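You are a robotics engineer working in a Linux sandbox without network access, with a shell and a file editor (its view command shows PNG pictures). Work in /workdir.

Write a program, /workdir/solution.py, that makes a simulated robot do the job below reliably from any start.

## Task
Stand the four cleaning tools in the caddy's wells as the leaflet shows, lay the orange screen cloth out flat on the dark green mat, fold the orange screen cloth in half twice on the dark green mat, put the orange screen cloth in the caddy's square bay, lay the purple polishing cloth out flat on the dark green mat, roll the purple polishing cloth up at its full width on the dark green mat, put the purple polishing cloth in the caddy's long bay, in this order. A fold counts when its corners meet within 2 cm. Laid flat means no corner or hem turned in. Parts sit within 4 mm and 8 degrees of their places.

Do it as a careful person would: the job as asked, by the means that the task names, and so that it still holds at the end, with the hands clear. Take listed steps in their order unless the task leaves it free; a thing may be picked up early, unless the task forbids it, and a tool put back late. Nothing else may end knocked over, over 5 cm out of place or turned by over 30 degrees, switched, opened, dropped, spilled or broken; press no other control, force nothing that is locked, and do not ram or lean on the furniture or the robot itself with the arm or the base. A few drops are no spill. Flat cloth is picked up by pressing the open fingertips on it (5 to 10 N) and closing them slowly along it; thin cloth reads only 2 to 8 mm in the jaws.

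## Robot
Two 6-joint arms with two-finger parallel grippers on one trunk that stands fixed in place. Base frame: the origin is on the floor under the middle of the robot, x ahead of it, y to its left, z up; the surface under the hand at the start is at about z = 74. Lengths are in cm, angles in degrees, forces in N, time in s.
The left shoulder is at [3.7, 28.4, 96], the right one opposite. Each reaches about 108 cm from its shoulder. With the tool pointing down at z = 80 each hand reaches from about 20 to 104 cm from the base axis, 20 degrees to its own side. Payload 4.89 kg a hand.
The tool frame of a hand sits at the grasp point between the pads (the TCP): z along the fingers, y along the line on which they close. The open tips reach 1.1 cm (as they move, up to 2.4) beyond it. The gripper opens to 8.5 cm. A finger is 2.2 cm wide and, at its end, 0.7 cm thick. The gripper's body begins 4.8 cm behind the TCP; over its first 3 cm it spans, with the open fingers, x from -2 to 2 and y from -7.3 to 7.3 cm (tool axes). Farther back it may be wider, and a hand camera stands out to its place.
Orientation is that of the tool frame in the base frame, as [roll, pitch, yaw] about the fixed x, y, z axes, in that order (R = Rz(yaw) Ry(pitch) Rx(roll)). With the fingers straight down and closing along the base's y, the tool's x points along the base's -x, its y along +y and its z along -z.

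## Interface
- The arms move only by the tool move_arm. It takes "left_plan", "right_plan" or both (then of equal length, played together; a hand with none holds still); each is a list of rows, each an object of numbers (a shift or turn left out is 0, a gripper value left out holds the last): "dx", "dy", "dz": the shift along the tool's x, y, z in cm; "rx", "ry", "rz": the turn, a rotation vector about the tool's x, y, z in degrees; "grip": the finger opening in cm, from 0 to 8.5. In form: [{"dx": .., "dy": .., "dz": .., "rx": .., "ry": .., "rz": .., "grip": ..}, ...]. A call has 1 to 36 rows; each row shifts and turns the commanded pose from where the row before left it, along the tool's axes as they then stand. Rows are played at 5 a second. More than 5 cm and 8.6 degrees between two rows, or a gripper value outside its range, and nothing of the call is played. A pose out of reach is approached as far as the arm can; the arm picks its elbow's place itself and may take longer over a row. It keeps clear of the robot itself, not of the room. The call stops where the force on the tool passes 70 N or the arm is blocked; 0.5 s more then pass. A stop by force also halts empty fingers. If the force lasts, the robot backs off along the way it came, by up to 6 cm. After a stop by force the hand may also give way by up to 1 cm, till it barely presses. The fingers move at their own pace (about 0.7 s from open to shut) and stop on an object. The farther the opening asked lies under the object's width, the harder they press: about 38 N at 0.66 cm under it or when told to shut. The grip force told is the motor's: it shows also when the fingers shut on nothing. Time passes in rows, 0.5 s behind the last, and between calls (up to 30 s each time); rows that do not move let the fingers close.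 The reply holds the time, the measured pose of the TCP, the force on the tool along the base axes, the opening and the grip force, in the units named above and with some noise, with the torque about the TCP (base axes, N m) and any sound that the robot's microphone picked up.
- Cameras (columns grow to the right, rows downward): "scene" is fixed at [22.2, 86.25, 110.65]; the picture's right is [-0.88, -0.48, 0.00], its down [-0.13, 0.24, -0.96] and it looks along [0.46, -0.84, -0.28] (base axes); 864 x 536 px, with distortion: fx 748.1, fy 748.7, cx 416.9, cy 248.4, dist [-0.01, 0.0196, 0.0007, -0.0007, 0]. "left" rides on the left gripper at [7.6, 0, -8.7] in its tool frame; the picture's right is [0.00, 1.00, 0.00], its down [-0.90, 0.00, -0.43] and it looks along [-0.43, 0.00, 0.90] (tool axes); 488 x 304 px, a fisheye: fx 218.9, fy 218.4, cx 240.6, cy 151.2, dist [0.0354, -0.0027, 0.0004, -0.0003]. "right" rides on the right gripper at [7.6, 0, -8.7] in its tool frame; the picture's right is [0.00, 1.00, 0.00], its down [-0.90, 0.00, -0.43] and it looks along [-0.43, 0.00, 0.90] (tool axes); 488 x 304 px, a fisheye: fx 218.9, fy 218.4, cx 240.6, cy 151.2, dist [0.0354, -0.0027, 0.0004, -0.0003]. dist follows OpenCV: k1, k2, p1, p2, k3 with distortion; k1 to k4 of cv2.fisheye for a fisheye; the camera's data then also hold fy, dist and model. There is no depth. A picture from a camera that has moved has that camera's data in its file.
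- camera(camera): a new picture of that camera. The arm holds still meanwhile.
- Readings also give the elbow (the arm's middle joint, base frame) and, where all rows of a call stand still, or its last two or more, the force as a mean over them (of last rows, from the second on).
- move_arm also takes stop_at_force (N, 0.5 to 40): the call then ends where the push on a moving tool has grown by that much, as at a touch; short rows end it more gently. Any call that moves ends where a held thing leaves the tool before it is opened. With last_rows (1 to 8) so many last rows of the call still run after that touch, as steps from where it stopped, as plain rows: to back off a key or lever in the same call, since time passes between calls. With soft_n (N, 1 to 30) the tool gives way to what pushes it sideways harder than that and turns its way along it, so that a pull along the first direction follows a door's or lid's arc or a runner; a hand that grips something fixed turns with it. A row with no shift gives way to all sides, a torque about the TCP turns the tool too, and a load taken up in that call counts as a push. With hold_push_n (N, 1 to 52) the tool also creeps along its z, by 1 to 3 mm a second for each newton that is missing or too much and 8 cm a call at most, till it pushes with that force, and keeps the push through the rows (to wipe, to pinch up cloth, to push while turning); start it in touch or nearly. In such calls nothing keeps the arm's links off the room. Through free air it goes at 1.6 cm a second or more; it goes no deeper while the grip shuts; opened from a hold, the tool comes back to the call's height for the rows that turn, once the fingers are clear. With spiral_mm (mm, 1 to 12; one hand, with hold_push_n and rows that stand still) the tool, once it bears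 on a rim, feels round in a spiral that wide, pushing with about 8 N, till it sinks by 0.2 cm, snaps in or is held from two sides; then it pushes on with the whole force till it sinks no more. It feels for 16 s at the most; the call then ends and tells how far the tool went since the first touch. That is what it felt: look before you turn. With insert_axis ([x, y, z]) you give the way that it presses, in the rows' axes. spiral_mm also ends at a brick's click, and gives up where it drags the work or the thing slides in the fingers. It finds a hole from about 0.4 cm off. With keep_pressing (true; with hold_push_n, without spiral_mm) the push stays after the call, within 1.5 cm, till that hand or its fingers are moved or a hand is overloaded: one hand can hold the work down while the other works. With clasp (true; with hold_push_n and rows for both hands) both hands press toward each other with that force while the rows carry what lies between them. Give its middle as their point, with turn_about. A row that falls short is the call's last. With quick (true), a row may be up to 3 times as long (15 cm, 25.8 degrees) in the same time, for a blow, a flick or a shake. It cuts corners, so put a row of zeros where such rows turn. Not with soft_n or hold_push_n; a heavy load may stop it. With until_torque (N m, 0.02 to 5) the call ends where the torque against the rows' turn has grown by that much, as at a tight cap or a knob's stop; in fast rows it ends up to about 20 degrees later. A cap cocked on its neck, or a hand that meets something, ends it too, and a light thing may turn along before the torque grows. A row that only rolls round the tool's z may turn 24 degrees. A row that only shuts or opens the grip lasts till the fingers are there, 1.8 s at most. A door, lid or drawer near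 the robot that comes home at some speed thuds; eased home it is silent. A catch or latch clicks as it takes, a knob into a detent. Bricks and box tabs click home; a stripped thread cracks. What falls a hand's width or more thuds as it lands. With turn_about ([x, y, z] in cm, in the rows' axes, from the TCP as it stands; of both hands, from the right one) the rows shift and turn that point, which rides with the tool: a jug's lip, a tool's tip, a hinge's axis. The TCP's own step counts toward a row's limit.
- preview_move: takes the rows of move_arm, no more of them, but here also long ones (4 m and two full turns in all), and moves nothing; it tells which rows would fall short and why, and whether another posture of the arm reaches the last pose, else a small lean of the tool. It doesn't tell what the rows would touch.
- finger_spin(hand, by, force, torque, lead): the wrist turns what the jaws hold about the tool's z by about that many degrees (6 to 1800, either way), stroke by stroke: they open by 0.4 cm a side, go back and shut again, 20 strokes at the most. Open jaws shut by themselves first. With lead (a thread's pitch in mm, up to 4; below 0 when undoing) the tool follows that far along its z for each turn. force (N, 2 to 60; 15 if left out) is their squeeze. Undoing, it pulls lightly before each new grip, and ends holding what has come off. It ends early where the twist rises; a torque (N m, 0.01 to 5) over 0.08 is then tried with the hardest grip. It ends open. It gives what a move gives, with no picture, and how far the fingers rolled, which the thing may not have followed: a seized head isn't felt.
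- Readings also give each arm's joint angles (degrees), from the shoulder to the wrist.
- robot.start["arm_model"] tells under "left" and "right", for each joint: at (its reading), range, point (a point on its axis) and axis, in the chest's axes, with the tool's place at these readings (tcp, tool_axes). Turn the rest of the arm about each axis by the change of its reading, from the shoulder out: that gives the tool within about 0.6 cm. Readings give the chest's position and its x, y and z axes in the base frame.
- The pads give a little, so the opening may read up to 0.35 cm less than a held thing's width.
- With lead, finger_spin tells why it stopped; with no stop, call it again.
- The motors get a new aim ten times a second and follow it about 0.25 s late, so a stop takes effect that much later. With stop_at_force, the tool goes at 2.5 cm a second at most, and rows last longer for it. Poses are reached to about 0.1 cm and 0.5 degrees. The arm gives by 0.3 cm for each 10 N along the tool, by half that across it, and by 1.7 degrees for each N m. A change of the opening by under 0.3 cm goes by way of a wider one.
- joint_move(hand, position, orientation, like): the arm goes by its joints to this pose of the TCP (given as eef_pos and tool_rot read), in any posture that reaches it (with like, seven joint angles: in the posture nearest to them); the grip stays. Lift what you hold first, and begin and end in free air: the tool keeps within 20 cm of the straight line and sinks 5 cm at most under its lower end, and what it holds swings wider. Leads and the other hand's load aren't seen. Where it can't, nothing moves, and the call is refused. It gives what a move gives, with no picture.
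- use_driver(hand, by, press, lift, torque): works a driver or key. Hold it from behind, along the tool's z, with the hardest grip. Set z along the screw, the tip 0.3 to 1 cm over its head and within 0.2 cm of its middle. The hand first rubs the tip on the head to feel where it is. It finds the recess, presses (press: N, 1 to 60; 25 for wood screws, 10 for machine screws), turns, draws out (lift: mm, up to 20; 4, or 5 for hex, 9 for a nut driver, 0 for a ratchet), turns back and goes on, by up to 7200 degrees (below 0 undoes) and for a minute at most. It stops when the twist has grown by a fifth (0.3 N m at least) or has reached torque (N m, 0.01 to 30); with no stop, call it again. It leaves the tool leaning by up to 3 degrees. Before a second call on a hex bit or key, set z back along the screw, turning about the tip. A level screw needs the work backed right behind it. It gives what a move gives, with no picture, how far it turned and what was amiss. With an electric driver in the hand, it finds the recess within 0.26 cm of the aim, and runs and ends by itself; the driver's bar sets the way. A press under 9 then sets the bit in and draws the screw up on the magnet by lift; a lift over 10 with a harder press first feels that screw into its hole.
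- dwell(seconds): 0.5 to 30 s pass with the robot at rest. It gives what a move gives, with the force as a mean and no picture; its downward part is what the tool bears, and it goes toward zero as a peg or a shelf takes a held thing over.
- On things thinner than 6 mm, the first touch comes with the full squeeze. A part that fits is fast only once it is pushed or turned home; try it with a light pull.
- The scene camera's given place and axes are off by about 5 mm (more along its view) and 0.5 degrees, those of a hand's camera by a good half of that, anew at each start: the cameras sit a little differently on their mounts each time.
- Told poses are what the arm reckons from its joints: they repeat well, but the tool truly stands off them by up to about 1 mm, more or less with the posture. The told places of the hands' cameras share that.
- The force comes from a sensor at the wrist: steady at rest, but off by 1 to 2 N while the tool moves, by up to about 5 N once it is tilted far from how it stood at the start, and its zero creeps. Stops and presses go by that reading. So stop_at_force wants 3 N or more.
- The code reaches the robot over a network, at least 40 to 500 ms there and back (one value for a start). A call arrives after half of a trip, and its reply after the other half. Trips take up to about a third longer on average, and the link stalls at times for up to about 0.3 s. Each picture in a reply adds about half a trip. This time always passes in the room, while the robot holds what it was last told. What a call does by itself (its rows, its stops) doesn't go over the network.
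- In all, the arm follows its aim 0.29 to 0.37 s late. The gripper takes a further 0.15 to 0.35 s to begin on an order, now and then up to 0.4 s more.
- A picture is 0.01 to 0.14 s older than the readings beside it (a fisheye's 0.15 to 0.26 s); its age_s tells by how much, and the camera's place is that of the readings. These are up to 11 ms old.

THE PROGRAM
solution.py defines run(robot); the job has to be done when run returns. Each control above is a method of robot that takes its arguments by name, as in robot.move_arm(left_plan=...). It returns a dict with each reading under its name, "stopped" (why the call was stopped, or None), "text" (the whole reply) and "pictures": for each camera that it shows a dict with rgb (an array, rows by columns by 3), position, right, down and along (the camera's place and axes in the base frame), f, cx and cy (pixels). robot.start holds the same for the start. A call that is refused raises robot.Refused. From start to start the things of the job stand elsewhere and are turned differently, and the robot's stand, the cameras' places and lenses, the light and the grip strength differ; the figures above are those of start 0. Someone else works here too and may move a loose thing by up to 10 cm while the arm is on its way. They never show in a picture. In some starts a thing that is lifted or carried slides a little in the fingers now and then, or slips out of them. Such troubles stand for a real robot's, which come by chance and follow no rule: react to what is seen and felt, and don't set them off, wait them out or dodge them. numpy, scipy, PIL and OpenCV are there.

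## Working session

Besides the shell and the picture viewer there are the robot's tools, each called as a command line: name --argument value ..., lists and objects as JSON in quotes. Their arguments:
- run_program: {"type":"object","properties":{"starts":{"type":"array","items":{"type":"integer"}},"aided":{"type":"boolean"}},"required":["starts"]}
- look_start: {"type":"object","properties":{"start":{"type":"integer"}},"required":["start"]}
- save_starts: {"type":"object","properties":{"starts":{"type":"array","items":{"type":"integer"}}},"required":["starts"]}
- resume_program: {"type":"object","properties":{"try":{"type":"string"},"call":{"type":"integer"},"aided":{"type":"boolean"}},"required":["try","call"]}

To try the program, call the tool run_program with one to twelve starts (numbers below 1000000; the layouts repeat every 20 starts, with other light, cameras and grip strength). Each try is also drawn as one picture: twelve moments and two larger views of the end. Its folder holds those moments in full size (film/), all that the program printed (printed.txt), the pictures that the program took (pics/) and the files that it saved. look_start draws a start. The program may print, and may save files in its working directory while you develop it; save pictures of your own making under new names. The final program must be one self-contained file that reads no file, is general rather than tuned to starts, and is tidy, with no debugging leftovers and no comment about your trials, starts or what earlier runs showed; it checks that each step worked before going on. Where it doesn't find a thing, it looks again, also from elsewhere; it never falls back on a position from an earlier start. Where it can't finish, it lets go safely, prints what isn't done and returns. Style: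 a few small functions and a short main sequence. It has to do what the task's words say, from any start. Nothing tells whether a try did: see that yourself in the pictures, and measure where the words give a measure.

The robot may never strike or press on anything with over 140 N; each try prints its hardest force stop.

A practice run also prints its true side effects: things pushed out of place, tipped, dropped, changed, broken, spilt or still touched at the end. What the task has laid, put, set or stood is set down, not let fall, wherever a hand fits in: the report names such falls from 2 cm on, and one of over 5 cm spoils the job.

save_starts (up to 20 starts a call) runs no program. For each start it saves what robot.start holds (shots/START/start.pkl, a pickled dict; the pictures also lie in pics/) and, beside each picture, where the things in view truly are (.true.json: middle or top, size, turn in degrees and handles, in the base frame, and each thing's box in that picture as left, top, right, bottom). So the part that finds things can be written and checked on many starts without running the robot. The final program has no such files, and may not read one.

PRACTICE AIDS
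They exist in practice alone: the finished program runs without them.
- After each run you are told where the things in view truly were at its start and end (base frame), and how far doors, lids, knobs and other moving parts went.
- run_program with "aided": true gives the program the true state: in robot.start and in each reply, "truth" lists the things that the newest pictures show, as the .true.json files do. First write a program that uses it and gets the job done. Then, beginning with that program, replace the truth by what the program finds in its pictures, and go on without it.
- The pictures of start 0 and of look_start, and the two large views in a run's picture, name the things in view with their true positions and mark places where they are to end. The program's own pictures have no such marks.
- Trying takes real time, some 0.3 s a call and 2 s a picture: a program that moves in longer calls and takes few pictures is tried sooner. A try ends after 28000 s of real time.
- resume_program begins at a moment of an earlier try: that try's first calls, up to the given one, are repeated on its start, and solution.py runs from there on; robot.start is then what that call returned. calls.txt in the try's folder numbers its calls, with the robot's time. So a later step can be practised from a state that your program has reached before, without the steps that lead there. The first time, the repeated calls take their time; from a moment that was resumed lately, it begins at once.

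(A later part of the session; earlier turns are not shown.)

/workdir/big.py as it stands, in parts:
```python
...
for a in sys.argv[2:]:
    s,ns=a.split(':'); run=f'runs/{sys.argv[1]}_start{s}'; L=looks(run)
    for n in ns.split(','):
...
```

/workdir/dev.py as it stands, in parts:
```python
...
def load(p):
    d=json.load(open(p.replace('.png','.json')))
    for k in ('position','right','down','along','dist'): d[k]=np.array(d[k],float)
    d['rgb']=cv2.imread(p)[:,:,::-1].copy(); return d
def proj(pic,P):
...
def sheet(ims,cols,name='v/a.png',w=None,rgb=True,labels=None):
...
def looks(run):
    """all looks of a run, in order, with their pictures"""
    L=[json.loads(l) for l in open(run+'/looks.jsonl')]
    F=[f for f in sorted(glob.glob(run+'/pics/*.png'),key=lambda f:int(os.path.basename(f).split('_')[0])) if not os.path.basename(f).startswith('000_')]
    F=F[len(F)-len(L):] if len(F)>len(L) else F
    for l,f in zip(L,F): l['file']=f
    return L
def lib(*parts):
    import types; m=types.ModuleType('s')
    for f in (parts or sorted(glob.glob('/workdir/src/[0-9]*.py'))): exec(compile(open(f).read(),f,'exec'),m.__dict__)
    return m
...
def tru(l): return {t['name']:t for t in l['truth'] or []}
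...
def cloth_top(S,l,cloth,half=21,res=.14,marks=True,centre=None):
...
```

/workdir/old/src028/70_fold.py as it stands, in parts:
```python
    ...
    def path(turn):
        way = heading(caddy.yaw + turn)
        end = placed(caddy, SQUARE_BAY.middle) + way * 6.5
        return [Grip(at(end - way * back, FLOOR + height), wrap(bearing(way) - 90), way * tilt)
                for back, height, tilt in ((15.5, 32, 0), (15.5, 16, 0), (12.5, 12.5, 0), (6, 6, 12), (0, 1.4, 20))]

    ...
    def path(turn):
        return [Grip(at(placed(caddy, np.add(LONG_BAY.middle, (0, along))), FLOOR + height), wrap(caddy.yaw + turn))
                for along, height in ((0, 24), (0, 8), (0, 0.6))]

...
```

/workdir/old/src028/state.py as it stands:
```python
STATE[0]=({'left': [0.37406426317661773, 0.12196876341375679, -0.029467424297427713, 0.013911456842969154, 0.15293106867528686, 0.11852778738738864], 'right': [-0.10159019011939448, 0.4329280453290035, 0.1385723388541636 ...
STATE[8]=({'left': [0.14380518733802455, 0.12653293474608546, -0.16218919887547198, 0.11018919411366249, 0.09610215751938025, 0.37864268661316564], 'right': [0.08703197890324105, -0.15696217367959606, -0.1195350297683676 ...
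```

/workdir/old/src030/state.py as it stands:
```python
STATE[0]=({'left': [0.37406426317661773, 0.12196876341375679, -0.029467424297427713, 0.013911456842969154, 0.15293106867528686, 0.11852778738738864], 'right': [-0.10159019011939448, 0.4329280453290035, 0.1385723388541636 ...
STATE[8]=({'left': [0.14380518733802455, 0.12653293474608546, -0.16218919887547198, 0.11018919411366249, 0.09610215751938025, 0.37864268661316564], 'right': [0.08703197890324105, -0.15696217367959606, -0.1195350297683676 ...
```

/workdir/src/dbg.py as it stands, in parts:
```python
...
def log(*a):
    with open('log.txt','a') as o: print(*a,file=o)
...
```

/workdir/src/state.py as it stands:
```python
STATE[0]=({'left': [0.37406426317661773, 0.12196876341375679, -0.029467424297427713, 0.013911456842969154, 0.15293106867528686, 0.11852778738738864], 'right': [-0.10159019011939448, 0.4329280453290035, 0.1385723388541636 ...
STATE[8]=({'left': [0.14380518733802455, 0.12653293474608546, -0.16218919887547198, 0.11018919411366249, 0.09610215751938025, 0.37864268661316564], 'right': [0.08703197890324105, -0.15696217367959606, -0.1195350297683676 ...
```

run_program --starts '[0,1,2,3,4,5,6,7]' --aided true

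```text
start 0: the program ran to its end; ended at 146 s after 76 calls; force stops 0; side effects: case cloth is still touched; picture: runs/031_start0/film.png
truly, at the start (base frame, cm): cleaning caddy middle [68.2, -45.0, 75.7], turned 48.0 degrees; swab tube middle [59.6, -15.4, 78.2], turned -163.0 degrees; screen cleaner bottle middle [75.0, 1.6, 80.2], turned -169.0 degrees; keyboard brush middle [66.7, -21.4, 80.0], turned -119.0 degrees; air blower middle [75.6, -7.4, 80.3], turned 142.0 degrees; orange screen cloth middle [55.5, 38.3, 75.9], its own corners [[58.2, 39.1, 74.1], [61.3, 30.7, 74.1], [55.3, 28.0, 77.8], [46.9, 48.0, 74.2]], 31% lying open; dark green mat top [64.8, 2.0, 74.0], turned -90.0 degrees; caddy's square bay top [70.1, -52.5, 74.4], turned 48.0 degrees; purple polishing cloth middle [86.5, 33.8, 75.8], its own corners [[82.1, 31.4, 74.1], [86.7, 22.9, 74.1], [93.9, 29.3, 74.3], [84.5, 34.3, 78.7]], 28% lying open
truly, at the end (base frame, cm): cleaning caddy middle [68.2, -45.0, 75.7], turned 48.0 degrees; swab tube middle [59.6, -15.4, 78.2], turned -163.0 degrees; screen cleaner bottle middle [75.0, 1.6, 80.2], turned -169.0 degrees; keyboard brush middle [66.7, -21.4, 80.0], turned -119.0 degrees; air blower middle [75.6, -7.4, 80.3], turned 142.0 degrees; orange screen cloth middle [56.7, 38.3, 75.5], its own corners [[47.7, 36.6, 74.1], [60.7, 36.8, 74.1], [48.4, 36.4, 74.3], [51.0, 33.5, 74.6]], 23% lying open; dark green mat top [64.8, 2.0, 74.0], turned -90.0 degrees; caddy's square bay top [70.1, -52.5, 74.4], turned 48.0 degrees; purple polishing cloth middle [51.1, 27.2, 76.6], its own corners [[41.8, 33.4, 69.8], [50.6, 24.0, 74.1], [47.6, 28.2, 74.6], [55.0, 25.8, 84.6]], 20% lying open; caddy's long bay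 top [74.0, -38.6, 74.4], turned 48.0 degrees

start 1: the program ran to its end; ended at 127 s after 71 calls; force stops 0; side effects: case cloth is still touched; picture: runs/031_start1/film.png
truly, at the start (base frame, cm): cleaning caddy middle [79.8, -43.9, 75.7], turned 26.0 degrees; swab tube middle [76.2, -18.6, 78.2], turned 27.0 degrees; screen cleaner bottle middle [69.8, -4.2, 80.2], turned -138.0 degrees; keyboard brush middle [65.6, -19.6, 80.0], turned -68.0 degrees; air blower middle [81.3, -11.4, 80.3], turned 174.0 degrees; orange screen cloth middle [68.9, 36.1, 76.7], its own corners [[69.9, 37.5, 74.1], [72.6, 29.4, 74.1], [74.0, 28.1, 74.1], [63.6, 41.3, 76.3]], 15% lying open; dark green mat top [74.8, 2.0, 74.0], turned -90.0 degrees; caddy's square bay top [78.9, -51.5, 74.4], turned 26.0 degrees; purple polishing cloth middle [89.1, 42.1, 75.8], its own corners [[83.8, 39.5, 74.1], [88.1, 31.8, 76.5], [95.6, 36.1, 74.2], [89.2, 51.7, 74.1]], 31% lying open; caddy's long bay top [87.7, -40.1, 74.4], turned 26.0 degrees
truly, at the end (base frame, cm): cleaning caddy middle [79.8, -43.9, 75.7], turned 26.0 degrees; swab tube middle [76.2, -18.6, 78.2], turned 27.0 degrees; screen cleaner bottle middle [69.8, -4.2, 80.2], turned -138.0 degrees; keyboard brush middle [65.6, -19.6, 80.0], turned -68.0 degrees; air blower middle [81.3, -11.4, 80.3], turned 174.0 degrees; orange screen cloth middle [67.5, 36.5, 76.4], its own corners [[68.9, 36.6, 74.1], [70.6, 36.8, 76.6], [73.0, 35.2, 75.2], [69.0, 41.7, 74.2]], 17% lying open; dark green mat top [74.8, 2.0, 74.0], turned -90.0 degrees; caddy's square bay top [78.9, -51.5, 74.4], turned 26.0 degrees; purple polishing cloth middle [47.7, 26.0, 72.4], its own corners [[48.0, 24.1,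 68.6], [55.9, 27.5, 85.0], [40.6, 25.4, 60.3], [45.5, 23.6, 53.8]], 15% lying open; caddy's long bay top [87.7, -40.1, 74.4], turned 26.0 degrees

start 2: the program ran to its end; ended at 117 s after 71 calls; force stops 0; side effects: case cloth is still touched; picture: runs/031_start2/film.png
truly, at the start (base frame, cm): cleaning caddy middle [73.5, -53.9, 75.7], turned -83.0 degrees; swab tube middle [74.9, -35.2, 78.2], turned 59.0 degrees; screen cleaner bottle middle [56.1, -11.0, 80.2], turned 67.0 degrees; keyboard brush middle [62.3, -25.3, 80.0], turned -96.0 degrees; air blower middle [75.1, -11.6, 80.3], turned 6.0 degrees; orange screen cloth middle [60.1, 30.3, 75.9], its own corners [[62.0, 32.5, 74.1], [66.4, 24.0, 74.1], [60.7, 19.6, 78.1], [50.6, 35.0, 74.1]], 31% lying open; dark green mat top [69.8, -3.0, 74.0], turned -90.0 degrees; caddy's square bay top [66.7, -50.6, 74.4], turned -83.0 degrees; purple polishing cloth middle [82.9, 28.0, 75.7], its own corners [[78.0, 26.1, 74.1], [80.6, 16.6, 74.1], [89.4, 21.3, 75.1], [85.7, 34.3, 74.1]], 32% lying open; caddy's long bay top [74.6, -62.6, 74.4], turned -83.0 degrees
truly, at the end (base frame, cm): cleaning caddy middle [73.5, -53.9, 75.7], turned -83.0 degrees; swab tube middle [74.9, -35.2, 78.2], turned 59.0 degrees; screen cleaner bottle middle [56.1, -11.0, 80.2], turned 67.0 degrees; keyboard brush middle [62.3, -25.3, 80.0], turned -96.0 degrees; air blower middle [75.1, -11.6, 80.3], turned 6.0 degrees; orange screen cloth middle [56.7, 29.1, 75.6], its own corners [[55.3, 27.4, 74.1], [61.4, 31.6, 74.1], [64.1, 31.0, 75.4], [59.4, 28.1, 74.1]], 20% lying open; dark green mat top [69.8, -3.0, 74.0], turned -90.0 degrees; caddy's square bay top [66.7, -50.6, 74.4],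 turned -83.0 degrees; purple polishing cloth middle [51.5, 22.3, 77.1], its own corners [[48.3, 19.0, 74.1], [50.3, 17.9, 82.4], [57.0, 21.2, 75.6], [55.8, 23.0, 75.4]], 17% lying open; caddy's long bay top [74.6, -62.6, 74.4], turned -83.0 degrees

start 3: the program ran to its end; ended at 132 s after 71 calls; force stops 0; side effects: case cloth is still touched; picture: runs/031_start3/film.png
truly, at the start (base frame, cm): cleaning caddy middle [65.0, -50.5, 75.7], turned -11.0 degrees; swab tube middle [56.2, -8.7, 78.2], turned -101.0 degrees; screen cleaner bottle middle [44.2, -15.2, 80.2], turned -6.0 degrees; keyboard brush middle [63.8, -26.7, 80.0], turned -86.0 degrees; air blower middle [60.2, -18.9, 80.3], turned -165.0 degrees; orange screen cloth middle [53.6, 33.8, 76.2], its own corners [[56.2, 34.4, 74.1], [57.6, 26.8, 74.1], [57.4, 25.1, 74.1], [46.6, 41.1, 74.1]], 20% lying open; dark green mat top [59.8, -3.0, 74.0], turned -90.0 degrees; caddy's square bay top [59.7, -56.0, 74.4], turned -11.0 degrees; purple polishing cloth middle [81.8, 25.9, 75.8], its own corners [[75.7, 25.4, 74.1], [76.1, 15.3, 74.1], [85.3, 16.9, 74.1], [88.4, 30.3, 74.5]], 34% lying open; caddy's long bay top [73.6, -52.1, 74.4], turned -11.0 degrees; leaflet middle [93.7, -28.0, 87.3], turned -95.0 degrees
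truly, at the end (base frame, cm): cleaning caddy middle [65.0, -50.5, 75.7], turned -11.0 degrees; swab tube middle [56.2, -8.7, 78.2], turned -101.0 degrees; screen cleaner bottle middle [44.2, -15.2, 80.2], turned -6.0 degrees; keyboard brush middle [63.8, -26.7, 80.0], turned -86.0 degrees; air blower middle [60.2, -18.9, 80.3], turned -165.0 degrees; orange screen cloth middle [54.6, 32.7, 75.6], its own corners [[58.0, 36.4, 77.1], [56.3, 36.3, 74.1], [50.3, 31.4, 74.1], [51.3, 32.7, 74.3]], 21% lying open; dark green mat top [59.8, -3.0, 74.0], turned -90.0 degrees; caddy's square bay top [59.7, -56.0, 74.4], turned -11.0 degrees; purple polishing cloth middle [53.0, 22.0, 78.5], its own corners [[47.7, 20.7, 74.1], [48.4, 21.8, 86.0], [55.9, 12.2, 74.2], [53.9, 24.3, 74.1]], 16% lying open; caddy's long bay top [73.6, -52.1, 74.4], turned -11.0 degrees

start 4: the program ran to its end; ended at 144 s after 71 calls; force stops 0; side effects: case cloth is still touched; picture: runs/031_start4/film.png
truly, at the start (base frame, cm): cleaning caddy middle [78.3, -47.0, 75.7], turned 3.0 degrees; swab tube middle [59.9, -19.0, 78.2], turned -124.0 degrees; screen cleaner bottle middle [65.7, -10.1, 80.2], turned -139.0 degrees; keyboard brush middle [60.9, -28.4, 80.0], turned -51.0 degrees; air blower middle [78.0, -5.3, 80.3], turned -49.0 degrees; orange screen cloth middle [64.0, 30.2, 76.1], its own corners [[66.3, 29.8, 74.1], [65.4, 21.4, 74.1], [64.4, 19.7, 74.1], [57.3, 38.8, 74.1]], 26% lying open; dark green mat top [69.8, -3.0, 74.0], turned -90.0 degrees; caddy's square bay top [74.5, -53.6, 74.4], turned 3.0 degrees; purple polishing cloth middle [85.0, 31.0, 75.8], its own corners [[81.0, 29.3, 74.1], [84.3, 19.6, 74.1], [89.9, 25.6,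 76.0], [88.1, 40.0, 74.1]], 29% lying open; caddy's long bay top [87.1, -46.5, 74.4], turned 3.0 degrees
truly, at the end (base frame, cm): cleaning caddy middle [78.3, -47.0, 75.7], turned 3.0 degrees; swab tube middle [59.9, -19.0, 78.2], turned -124.0 degrees; screen cleaner bottle middle [65.7, -10.1, 80.2], turned -139.0 degrees; keyboard brush middle [60.9, -28.4, 80.0], turned -51.0 degrees; air blower middle [78.0, -5.3, 80.3], turned -49.0 degrees; orange screen cloth middle [65.5, 31.9, 75.8], its own corners [[61.1, 28.6, 74.8], [70.3, 31.1, 74.2], [62.6, 29.3, 74.2], [59.5, 31.5, 74.1]], 20% lying open; dark green mat top [69.8, -3.0, 74.0], turned -90.0 degrees; caddy's square bay top [74.5, -53.6, 74.4], turned 3.0 degrees; purple polishing cloth middle [52.6, 22.8, 76.9], its own corners [[48.5, 17.8, 74.1], [56.4, 27.4, 74.1], [47.9, 19.2, 75.8], [45.7, 22.5, 83.8]], 17% lying open; caddy's long bay top [87.1, -46.5, 74.4], turned 3.0 degrees

start 5: the program ran to its end; ended at 131 s after 71 calls; force stops 0; side effects: case cloth is still touched; picture: runs/031_start5/film.png
truly, at the start (base frame, cm): cleaning caddy middle [81.5, -47.1, 75.7], turned -174.0 degrees; swab tube middle [74.7, -9.8, 78.2], turned -79.0 degrees; screen cleaner bottle middle [97.3, 1.0, 80.2], turned -20.0 degrees; keyboard brush middle [69.9, -23.9, 80.0], turned -108.0 degrees; air blower middle [88.6, -18.0, 80.3], turned 109.0 degrees; orange screen cloth middle [67.9, 26.1, 76.0], its own corners [[70.0, 27.3, 74.4], [70.0, 18.8, 74.1], [71.7, 15.9, 77.0], [59.0, 32.8, 74.2]], 26% lying open; dark green mat top [74.8, 2.0, 74.0], turned -90.0 degrees; caddy's square bay top [85.0, -40.3, 74.4], turned -174.0 degrees; purple polishing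 cloth middle [94.8, 34.0, 75.7], its own corners [[88.1, 33.0, 74.1], [90.5, 22.8, 74.1], [98.5, 25.4, 74.9], [96.9, 35.8, 79.7]], 34% lying open; caddy's long bay top [72.8, -48.1, 74.4], turned -174.0 degrees
truly, at the end (base frame, cm): cleaning caddy middle [81.5, -47.1, 75.7], turned -174.0 degrees; swab tube middle [74.7, -9.8, 78.2], turned -79.0 degrees; screen cleaner bottle middle [97.3, 1.0, 80.2], turned -20.0 degrees; keyboard brush middle [69.9, -23.9, 80.0], turned -108.0 degrees; air blower middle [88.6, -18.0, 80.3], turned 109.0 degrees; orange screen cloth middle [65.6, 24.7, 76.4], its own corners [[67.2, 23.8, 75.2], [67.5, 29.6, 74.1], [67.1, 27.8, 80.3], [61.0, 20.5, 74.2]], 17% lying open; dark green mat top [74.8, 2.0, 74.0], turned -90.0 degrees; caddy's square bay top [85.0, -40.3, 74.4], turned -174.0 degrees; purple polishing cloth middle [49.3, 26.3, 69.6], its own corners [[46.7, 27.6, 63.2], [53.0, 25.3, 51.8], [53.3, 26.0, 60.8], [54.3, 30.0, 81.6]], 14% lying open; caddy's long bay top [72.8, -48.1, 74.4], turned -174.0 degrees

start 6: the program ran to its end; ended at 131 s after 71 calls; force stops 0; side effects: case cloth is still touched; picture: runs/031_start6/film.png
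truly, at the start (base frame, cm): cleaning caddy middle [56.6, -46.6, 75.7], turned -126.0 degrees; swab tube middle [46.9, -5.4, 78.2], turned 106.0 degrees; screen cleaner bottle middle [63.6, -13.6, 80.2], turned 27.0 degrees; keyboard brush middle [43.9, -21.9, 80.0], turned -63.0 degrees; air blower middle [64.3, 8.2, 80.3], turned -87.0 degrees; orange screen cloth middle [45.6, 26.4, 76.1], its own corners [[48.2, 26.7, 74.1], [45.8, 18.7, 74.1], [48.2, 16.8, 74.1], [39.9, 35.7, 74.1]], 23% lying open; dark green mat top [54.8, 2.0, 74.0], turned -90.0 degrees; caddy's square bay top [53.9, -39.5, 74.4], turned -126.0 degrees; purple polishing cloth middle [68.0, 31.7, 75.9], its own corners [[63.9, 30.1, 74.1], [67.4, 20.6, 74.3], [73.2, 26.0, 76.0], [68.1, 41.2, 76.5]], 28% lying open; caddy's long bay top [51.5, -53.7, 74.4], turned -126.0 degrees; leaflet middle [90.3, -26.1, 87.3], turned -87.0 degrees
truly, at the end (base frame, cm): cleaning caddy middle [56.6, -46.6, 75.7], turned -126.0 degrees; swab tube middle [46.9, -5.4, 78.2], turned 106.0 degrees; screen cleaner bottle middle [63.6, -13.6, 80.2], turned 27.0 degrees; keyboard brush middle [43.9, -21.9, 80.0], turned -63.0 degrees; air blower middle [64.3, 8.2, 80.3], turned -87.0 degrees; orange screen cloth middle [46.7, 27.6, 75.3], its own corners [[44.2, 26.4, 74.3], [52.1, 24.5, 74.1], [46.0, 27.1, 74.1], [40.3, 26.6, 74.1]], 20% lying open; dark green mat top [54.8, 2.0, 74.0], turned -90.0 degrees; caddy's square bay top [53.9, -39.5, 74.4], turned -126.0 degrees; purple polishing cloth middle [46.6, 26.7, 78.7], its own corners [[54.2, 26.0, 74.1], [51.8, 27.1, 85.3], [51.2, 27.4, 75.5], [40.0, 28.6, 74.3]], 20% lying open; caddy's long bay top [51.5, -53.7, 74.4], turned -126.0 degrees

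start 7: the program ran to its end; ended at 134 s after 71 calls; force stops 0; side effects: case cloth is still touched; picture: runs/031_start7/film.png
truly, at the start (base frame, cm): cleaning caddy middle [61.0, -35.4, 75.7], turned -109.0 degrees; swab tube middle [62.9, 6.6, 78.2], turned 144.0 degrees; screen cleaner bottle middle [41.5, -13.8, 80.2], turned -135.0 degrees; keyboard brush middle [55.9, -8.4, 80.0], turned -77.0 degrees; air blower middle [75.5, 14.3, 80.3], turned -41.0 degrees; orange screen cloth middle [50.4, 41.8, 76.0], its own corners [[53.0, 43.0, 74.1], [54.8, 34.8, 74.1], [51.3, 31.0, 77.7], [42.7, 48.5, 74.1]], 30% lying open; dark green mat top [54.8, 12.0, 74.0], turned -90.0 degrees; caddy's square bay top [56.4, -29.3, 74.4], turned -109.0 degrees; purple polishing cloth middle [74.0, 49.7, 75.8], its own corners [[68.7, 49.0, 74.1], [72.3, 38.8, 74.1], [78.4, 43.1, 74.8], [80.6, 57.9, 74.1]], 29% lying open; caddy's long bay top [58.2, -43.7, 74.4], turned -109.0 degrees; leaflet middle [92.2, -10.0, 87.3], turned -90.0 degrees
truly, at the end (base frame, cm): cleaning caddy middle [61.0, -35.4, 75.7], turned -109.0 degrees; swab tube middle [62.9, 6.6, 78.2], turned 144.0 degrees; screen cleaner bottle middle [41.5, -13.8, 80.2], turned -135.0 degrees; keyboard brush middle [55.9, -8.4, 80.0], turned -77.0 degrees; air blower middle [75.5, 14.3, 80.3], turned -41.0 degrees; orange screen cloth middle [46.0, 42.1, 75.6], its own corners [[42.1, 45.0, 74.1], [46.7, 36.8, 74.1], [51.5, 37.8, 76.5], [48.3, 40.8, 74.1]], 21% lying open; dark green mat top [54.8, 12.0, 74.0], turned -90.0 degrees; caddy's square bay top [56.4, -29.3, 74.4], turned -109.0 degrees; purple polishing cloth middle [47.4, 39.0, 78.6], its own corners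 [[56.2, 40.9, 74.1], [48.3, 39.5, 78.8], [53.6, 29.3, 74.6], [54.7, 36.8, 83.4]], 20% lying open; caddy's long bay top [58.2, -43.7, 74.4], turned -109.0 degrees
```

```bash
cd /workdir; cut -c1-230 runs/031_start1/log.txt | head -30; cat > /tmp/a.py <<'E'
import sys,re; sys.path.insert(0,'/workdir')
from dev import *
for s in range(8):
    run=f'runs/031_start{s}'; A={int(m[1])-1:m[2] for m in re.finditer(r'p(\d+)\] SNAP (\S+)',open(run+'/log.txt').read())}; o=[]
    for l in looks(run):
        if l['n'] in A:
            t=tru(l).get(l['cloth']); 
            if A[l['n']]=='hang': o.append('\n'+str(s)+l['cloth'][0])
            if t: K=np.array(t['own_corners']); o.append(f"{A[l['n']]} z{t['top_z']:.0f} L{2*(t['top_z']-t['centre'][2]):.0f} {np.round(t['top_z']-K[:,2]).astype(int)}")
    print(*o,end='')
E
python3 /tmp/a.py
```

```text
[27s/44 p11] ACT open
[41s/99 p11] pinched [0.28] [0.28]
[46s/124 p12] SNAP hang [[48.1, 29.1, 92.4], [49.7, 27.1, 112.5], [53.2, 28.1, 110.3], [47.8, 30.9, 100.5]] 117.1 [0.24, 8.52]
[49s/144 p12] took H2 3.9
[50s/151 p13] SNAP H2 [[54.1, 27.3, 90.4], [49.8, 27.0, 112.7], [53.4, 27.5, 110.4], [52.6, 30.0, 100.9]] 117.0 [0.24, 8.52]
[54s/172 p13] took V1 4.1
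[56s/178 p14] SNAP V1 [[48.2, 28.2, 89.5], [49.8, 27.1, 112.7], [53.5, 27.4, 110.5], [49.6, 30.8, 100.2]] 117.0 [0.28, 8.52]
[60s/201 p14] took W 4.3
[61s/207 p15] SNAP W [[49.4, 28.6, 55.8], [50.1, 27.0, 78.8], [53.8, 27.2, 76.6], [50.5, 30.6, 66.4]] 83.1 [0.32, 8.52]
[65s/224 p15] took V2 3.9
[66s/229 p16] SNAP V2 [[50.4, 28.6, 56.0], [50.2, 27.1, 78.8], [53.8, 27.0, 76.4], [51.3, 30.1, 66.6]] 83.2 [0.32, 8.52]
[70s/244 p16] took H1 3.8
[71s/250 p17] SNAP H1 [[51.3, 29.7, 56.4], [50.3, 27.1, 78.8], [54.0, 26.9, 76.5], [49.5, 30.0, 66.2]] 83.1 [0.32, 8.52]
[81s/283 p18] ACT open
[93s/324 p18] pinched [0.24] [0.32]
[99s/357 p19] SNAP hang [[51.9, 28.6, 103.8], [55.2, 25.2, 119.0], [43.7, 29.8, 93.1], [43.9, 27.6, 87.7]] 119.8 [0.28, 8.52]
[105s/388 p19] took V2 6.2
[106s/393 p20] SNAP V2 [[52.2, 27.5, 103.7], [55.5, 27.5, 118.1], [43.5, 30.3, 93.3], [44.3, 28.1, 87.7]] 119.9 [0.28, 8.52]
[110s/411 p20] took H1 3.8
[111s/416 p21] SNAP H1 [[52.0, 28.3, 103.6], [55.6, 27.8, 118.4], [43.2, 31.2, 93.5], [44.9, 28.5, 87.6]] 119.9 [0.28, 8.52]
[115s/436 p21] took H2 3.8
[116s/441 p22] SNAP H2 [[52.9, 25.9, 103.1], [55.6, 28.0, 118.9], [43.4, 30.9, 93.4], [43.3, 26.9, 87.9]] 120.1 [0.32, 8.52]
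[121s/464 p22] took V1 4.6
[122s/470 p23] SNAP V1 [[52.7, 26.2, 103.1], [55.7, 27.7, 118.8], [42.4, 29.8, 93.6], [45.1, 26.5, 87.6]] 120.2 [0.32, 8.52]
[126s/490 p23] took W 4.2
[127s/495 p24] SNAP W [[48.1, 24.2, 68.6], [55.9, 27.5, 85.0], [41.3, 25.6, 60.1], [46.4, 24.0, 53.7]] 86.4 [0.32, 8.52]

0o hang z115 L34 [24 33 22  0] H1 z115 L34 [24 34 23  0] H2 z115 L34 [25 34 23  0] V1 z116 L35 [25 34 23  0] W z82 L12 [8 8 6 0] V2 z82 L12 [8 8 6 0] 
0p hang z121 L38 [28 38 23  3] W z87 L20 [12 13 12  2] V2 z87 L21 [17 13 13  2] H1 z87 L21 [17 13 13  2] H2 z87 L22 [17 13 13  2] V1 z87 L21 [18 13 13  3]
1o hang z117 L23 [25  5  7 17] H2 z117 L24 [27  4  7 16] V1 z117 L24 [28  4  6 17] W z83 L24 [27  4  6 17] V2 z83 L24 [27  4  7 17] H1 z83 L24 [27  4  7 17] 
1p hang z120 L27 [16  1 27 32] V2 z120 L27 [16  2 27 32] H1 z120 L27 [16  2 26 32] H2 z120 L28 [17  1 27 32] V1 z120 L28 [17  1 27 33] W z86 L28 [18  1 26 33]
2o hang z115 L33 [32 25  0 21] H1 z115 L33 [32 25  0 21] H2 z115 L33 [33 25  0 21] V1 z115 L33 [32 25  0 21] W z81 L32 [33 23  0 21] V2 z81 L25 [29  6  0 17] 
2p hang z120 L29 [18  4 26 33] W z86 L18 [20  4 12 10] V2 z86 L16 [12  5 10 11] H1 z86 L17 [12  4 10 11] H2 z86 L18 [12  4 10 11] V1 z86 L18 [12  4 11 11]
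3o hang z116 L28 [15 31 22  3] V2 z116 L28 [15 31 22  3] H1 z116 L28 [16 31 22  3] H2 z117 L28 [16 31 22  3] V1 z117 L28 [16 31 22  3] W z83 L13 [8 9 8 3] 
3p hang z121 L27 [15  1 26 31] V1 z121 L27 [15  1 26 31] W z87 L17 [13  2 13 13] V2 z87 L17 [13  1 13 13] H1 z87 L17 [13  1 13 13] H2 z87 L17 [13  1 13 13]
4o hang z117 L29 [21 31 22  3] H1 z117 L30 [22 31 22  3] H2 z117 L30 [22 31 22  3] V1 z117 L30 [22 31 22  3] W z83 L13 [9 9 9 3] V2 z83 L13 [8 8 9 3] 
4p hang z120 L35 [32 36 18  2] W z86 L19 [12 12 12  2] V2 z86 L18 [12 12 10  2] H1 z86 L18 [12 12 10  2] H2 z86 L19 [12 12 13  2] V1 z86 L18 [12 12 10  2]
5o hang z115 L29 [31 22  1 20] H1 z115 L29 [31 22  1 21] H2 z115 L30 [31 22  1 21] V1 z115 L29 [30 22  1 20] W z82 L29 [31 22  1 21] V2 z82 L29 [31 22  1 21] 
5p hang z120 L34 [24 35 26  4] W z87 L34 [23 35 26  5] V2 z86 L34 [24 35 26  5] H1 z87 L34 [23 35 26  5] H2 z87 L34 [23 35 25  4] V1 z87 L34 [23 35 26  5]
6o hang z116 L27 [19 29 22  3] H1 z116 L27 [20 29 22  3] H2 z116 L27 [20 29 22  3] V1 z116 L27 [20 30 22  3] W z83 L13 [8 8 8 3] V2 z82 L12 [8 8 8 4] 
6p hang z120 L29 [14  1 29 33] W z86 L15 [12  1  8 10] V2 z86 L15 [12  1 12 11] H1 z87 L15 [12  1 12 12] H2 z87 L16 [12  1 11 12] V1 z87 L16 [12  1 11 12]
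7o hang z114 L30 [31 22  0 20] H2 z115 L30 [32 22  0 20] V1 z115 L30 [31 22  0 21] W z81 L9 [7 7 0 7] V2 z81 L9 [6 7 0 7] H1 z81 L9 [7 7 0 7] 
7p hang z120 L36 [31 37 19  2] V2 z120 L36 [31 37 19  2] H1 z120 L37 [32 38 19  3] H2 z120 L37 [32 38 20  3] V1 z120 L37 [32 38 20  3] W z86 L16 [12  8 12  3]
```

```bash
cd /workdir; cat > /tmp/a.py <<'E'
import sys,re; sys.path.insert(0,'/workdir')
from dev import *
ims=[];lab=[]
for s in range(8):
    run=f'runs/031_start{s}'; A={int(m[1])-1:m[2] for m in re.finditer(r'p(\d+)\] SNAP (\S+)',open(run+'/log.txt').read())}
    for l in looks(run):
        if A.get(l['n'])=='hang':
            t=tru(l)[l['cloth']]; p=load(l['file']); im=np.clip(p['rgb']*1.3,0,255).astype(np.uint8)
            for u,v in proj(p,t['own_corners']).astype(int): cv2.circle(im,(u,v),4,(0,255,0),-1)
            u=int(proj(p,t['centre'])[0]); ims.append(im[80:536,u-100:u+100]); lab.append(s)
sheet(ims[::2]+ims[1::2],8,w=170,labels=lab[::2]+lab[1::2])
E
python3 /tmp/a.py
```

```text
(no output)
```

View /workdir/v/a.png

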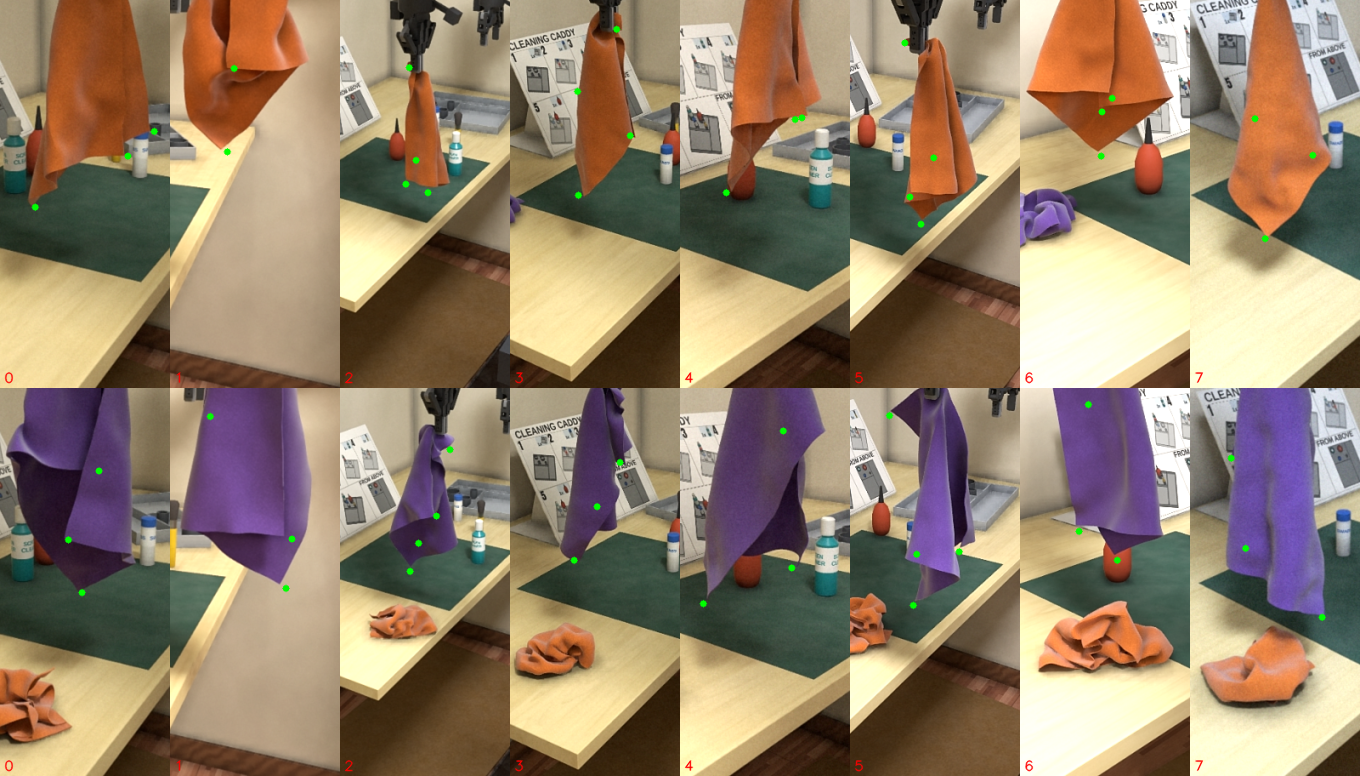

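```bash
cd /workdir; cat > op.py <<'E'
import sys,re
from dev import *
S=lib(); ims=[];lab=[]; N=int(sys.argv[3])
# op.py run starts n w : first n open/tail/lay top views per start
for s in sys.argv[2].split(','):
    run=f'runs/{sys.argv[1]}_start{s}'; T=open(run+'/log.txt').read()
    A={int(m[1])-1:m[2] for m in re.finditer(r'p(\d+)\] (?:ACT )?(open|tail \d+|lay|drag|apex|unfurl)',T)}
    W={}
    for m in re.finditer(r'p(\d+)\] pinched (\[.*?\])',T): W[int(m[1])-1]=m[2].replace('0.','.').replace(' ','')
    row=[l for l in looks(run) if l['n'] in A and l['hand']!='scene'][:N]
    for l in row+[row[-1]]*(N-len(row)):
        c=S.ORANGE if l['cloth'][0]=='o' else S.PURPLE; h=(19 if c is S.ORANGE else 23)*(0.7 if l is row[0] else 1)
        ims.append(cloth_top(S,l,c,half=h,res=h/130,marks=False)); lab.append(f"{s} {A[l['n']]} {W.get(l['n'],'')}")
sheet(ims,N*2 if N<6 else N,w=int(sys.argv[4]),labels=lab)
E
python3 op.py 030 8,10,11,13,14,16,17,19,9,12,15,18 5 175
```

```text
(no output)
```

View /workdir/v/a.png

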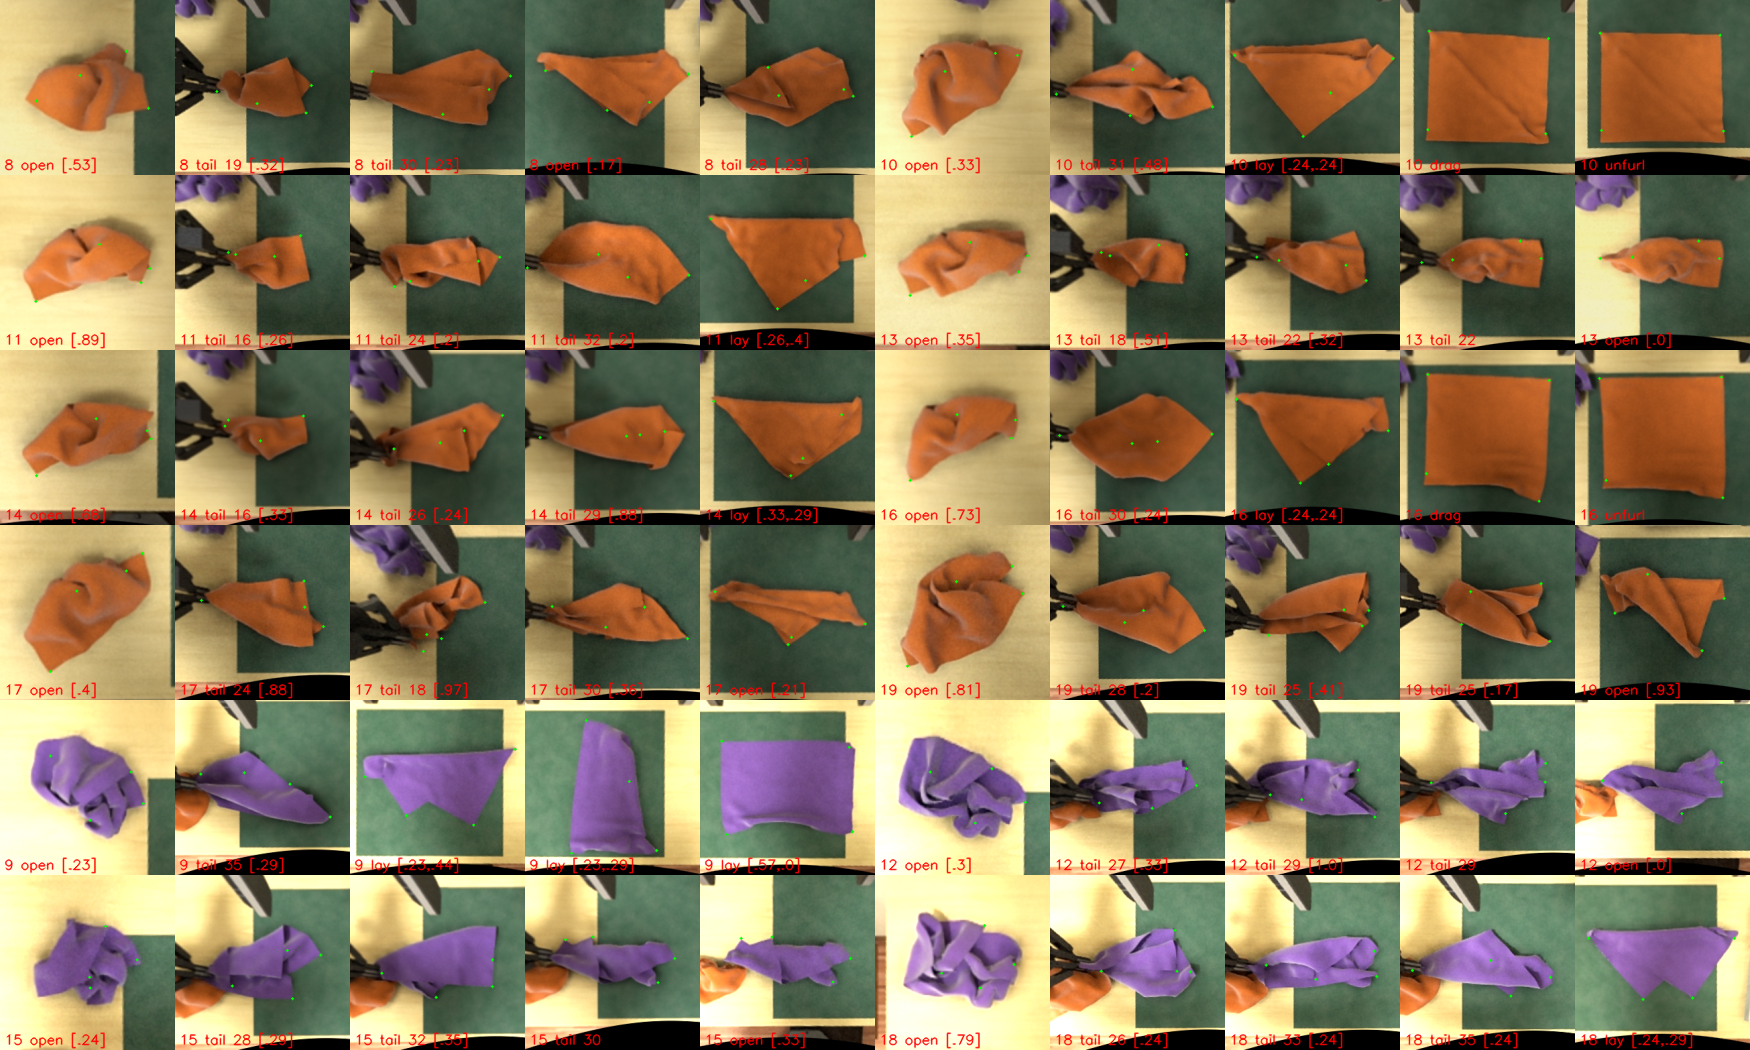

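```bash
cd /workdir; ls; wc -l src/*; cat b.sh
```

```text
b.sh
big.py
dev.py
ds.py
ex.py
fake.py
fe.py
fl.py
hang.py
hd.py
mx.py
old
op.py
pics
pin.py
pk.py
runs
seq.py
seq2.py
shots
sm.py
solution.py
src
st.py
start0
t1.py
t2.py
tr.py
two.sh
v
var.py
zc.py
  162 src/10_core.py
  179 src/20_view.py
  216 src/30_caddy.py
  287 src/40_tools.py
  147 src/50_cloth.py
  297 src/60_flat.py
  230 src/70_fold.py
   33 src/base0.py
   67 src/dbg.py
   47 src/main_f.py
   21 src/main_p.py
    8 src/main_t.py
    2 src/state.py
 1696 total
cd /workdir; cat src/[0-9]*.py src/dbg.py src/${1:-main_t}.py src/state.py > solution.py; python3 -c "import ast;ast.parse(open('/workdir/solution.py').read())"
```

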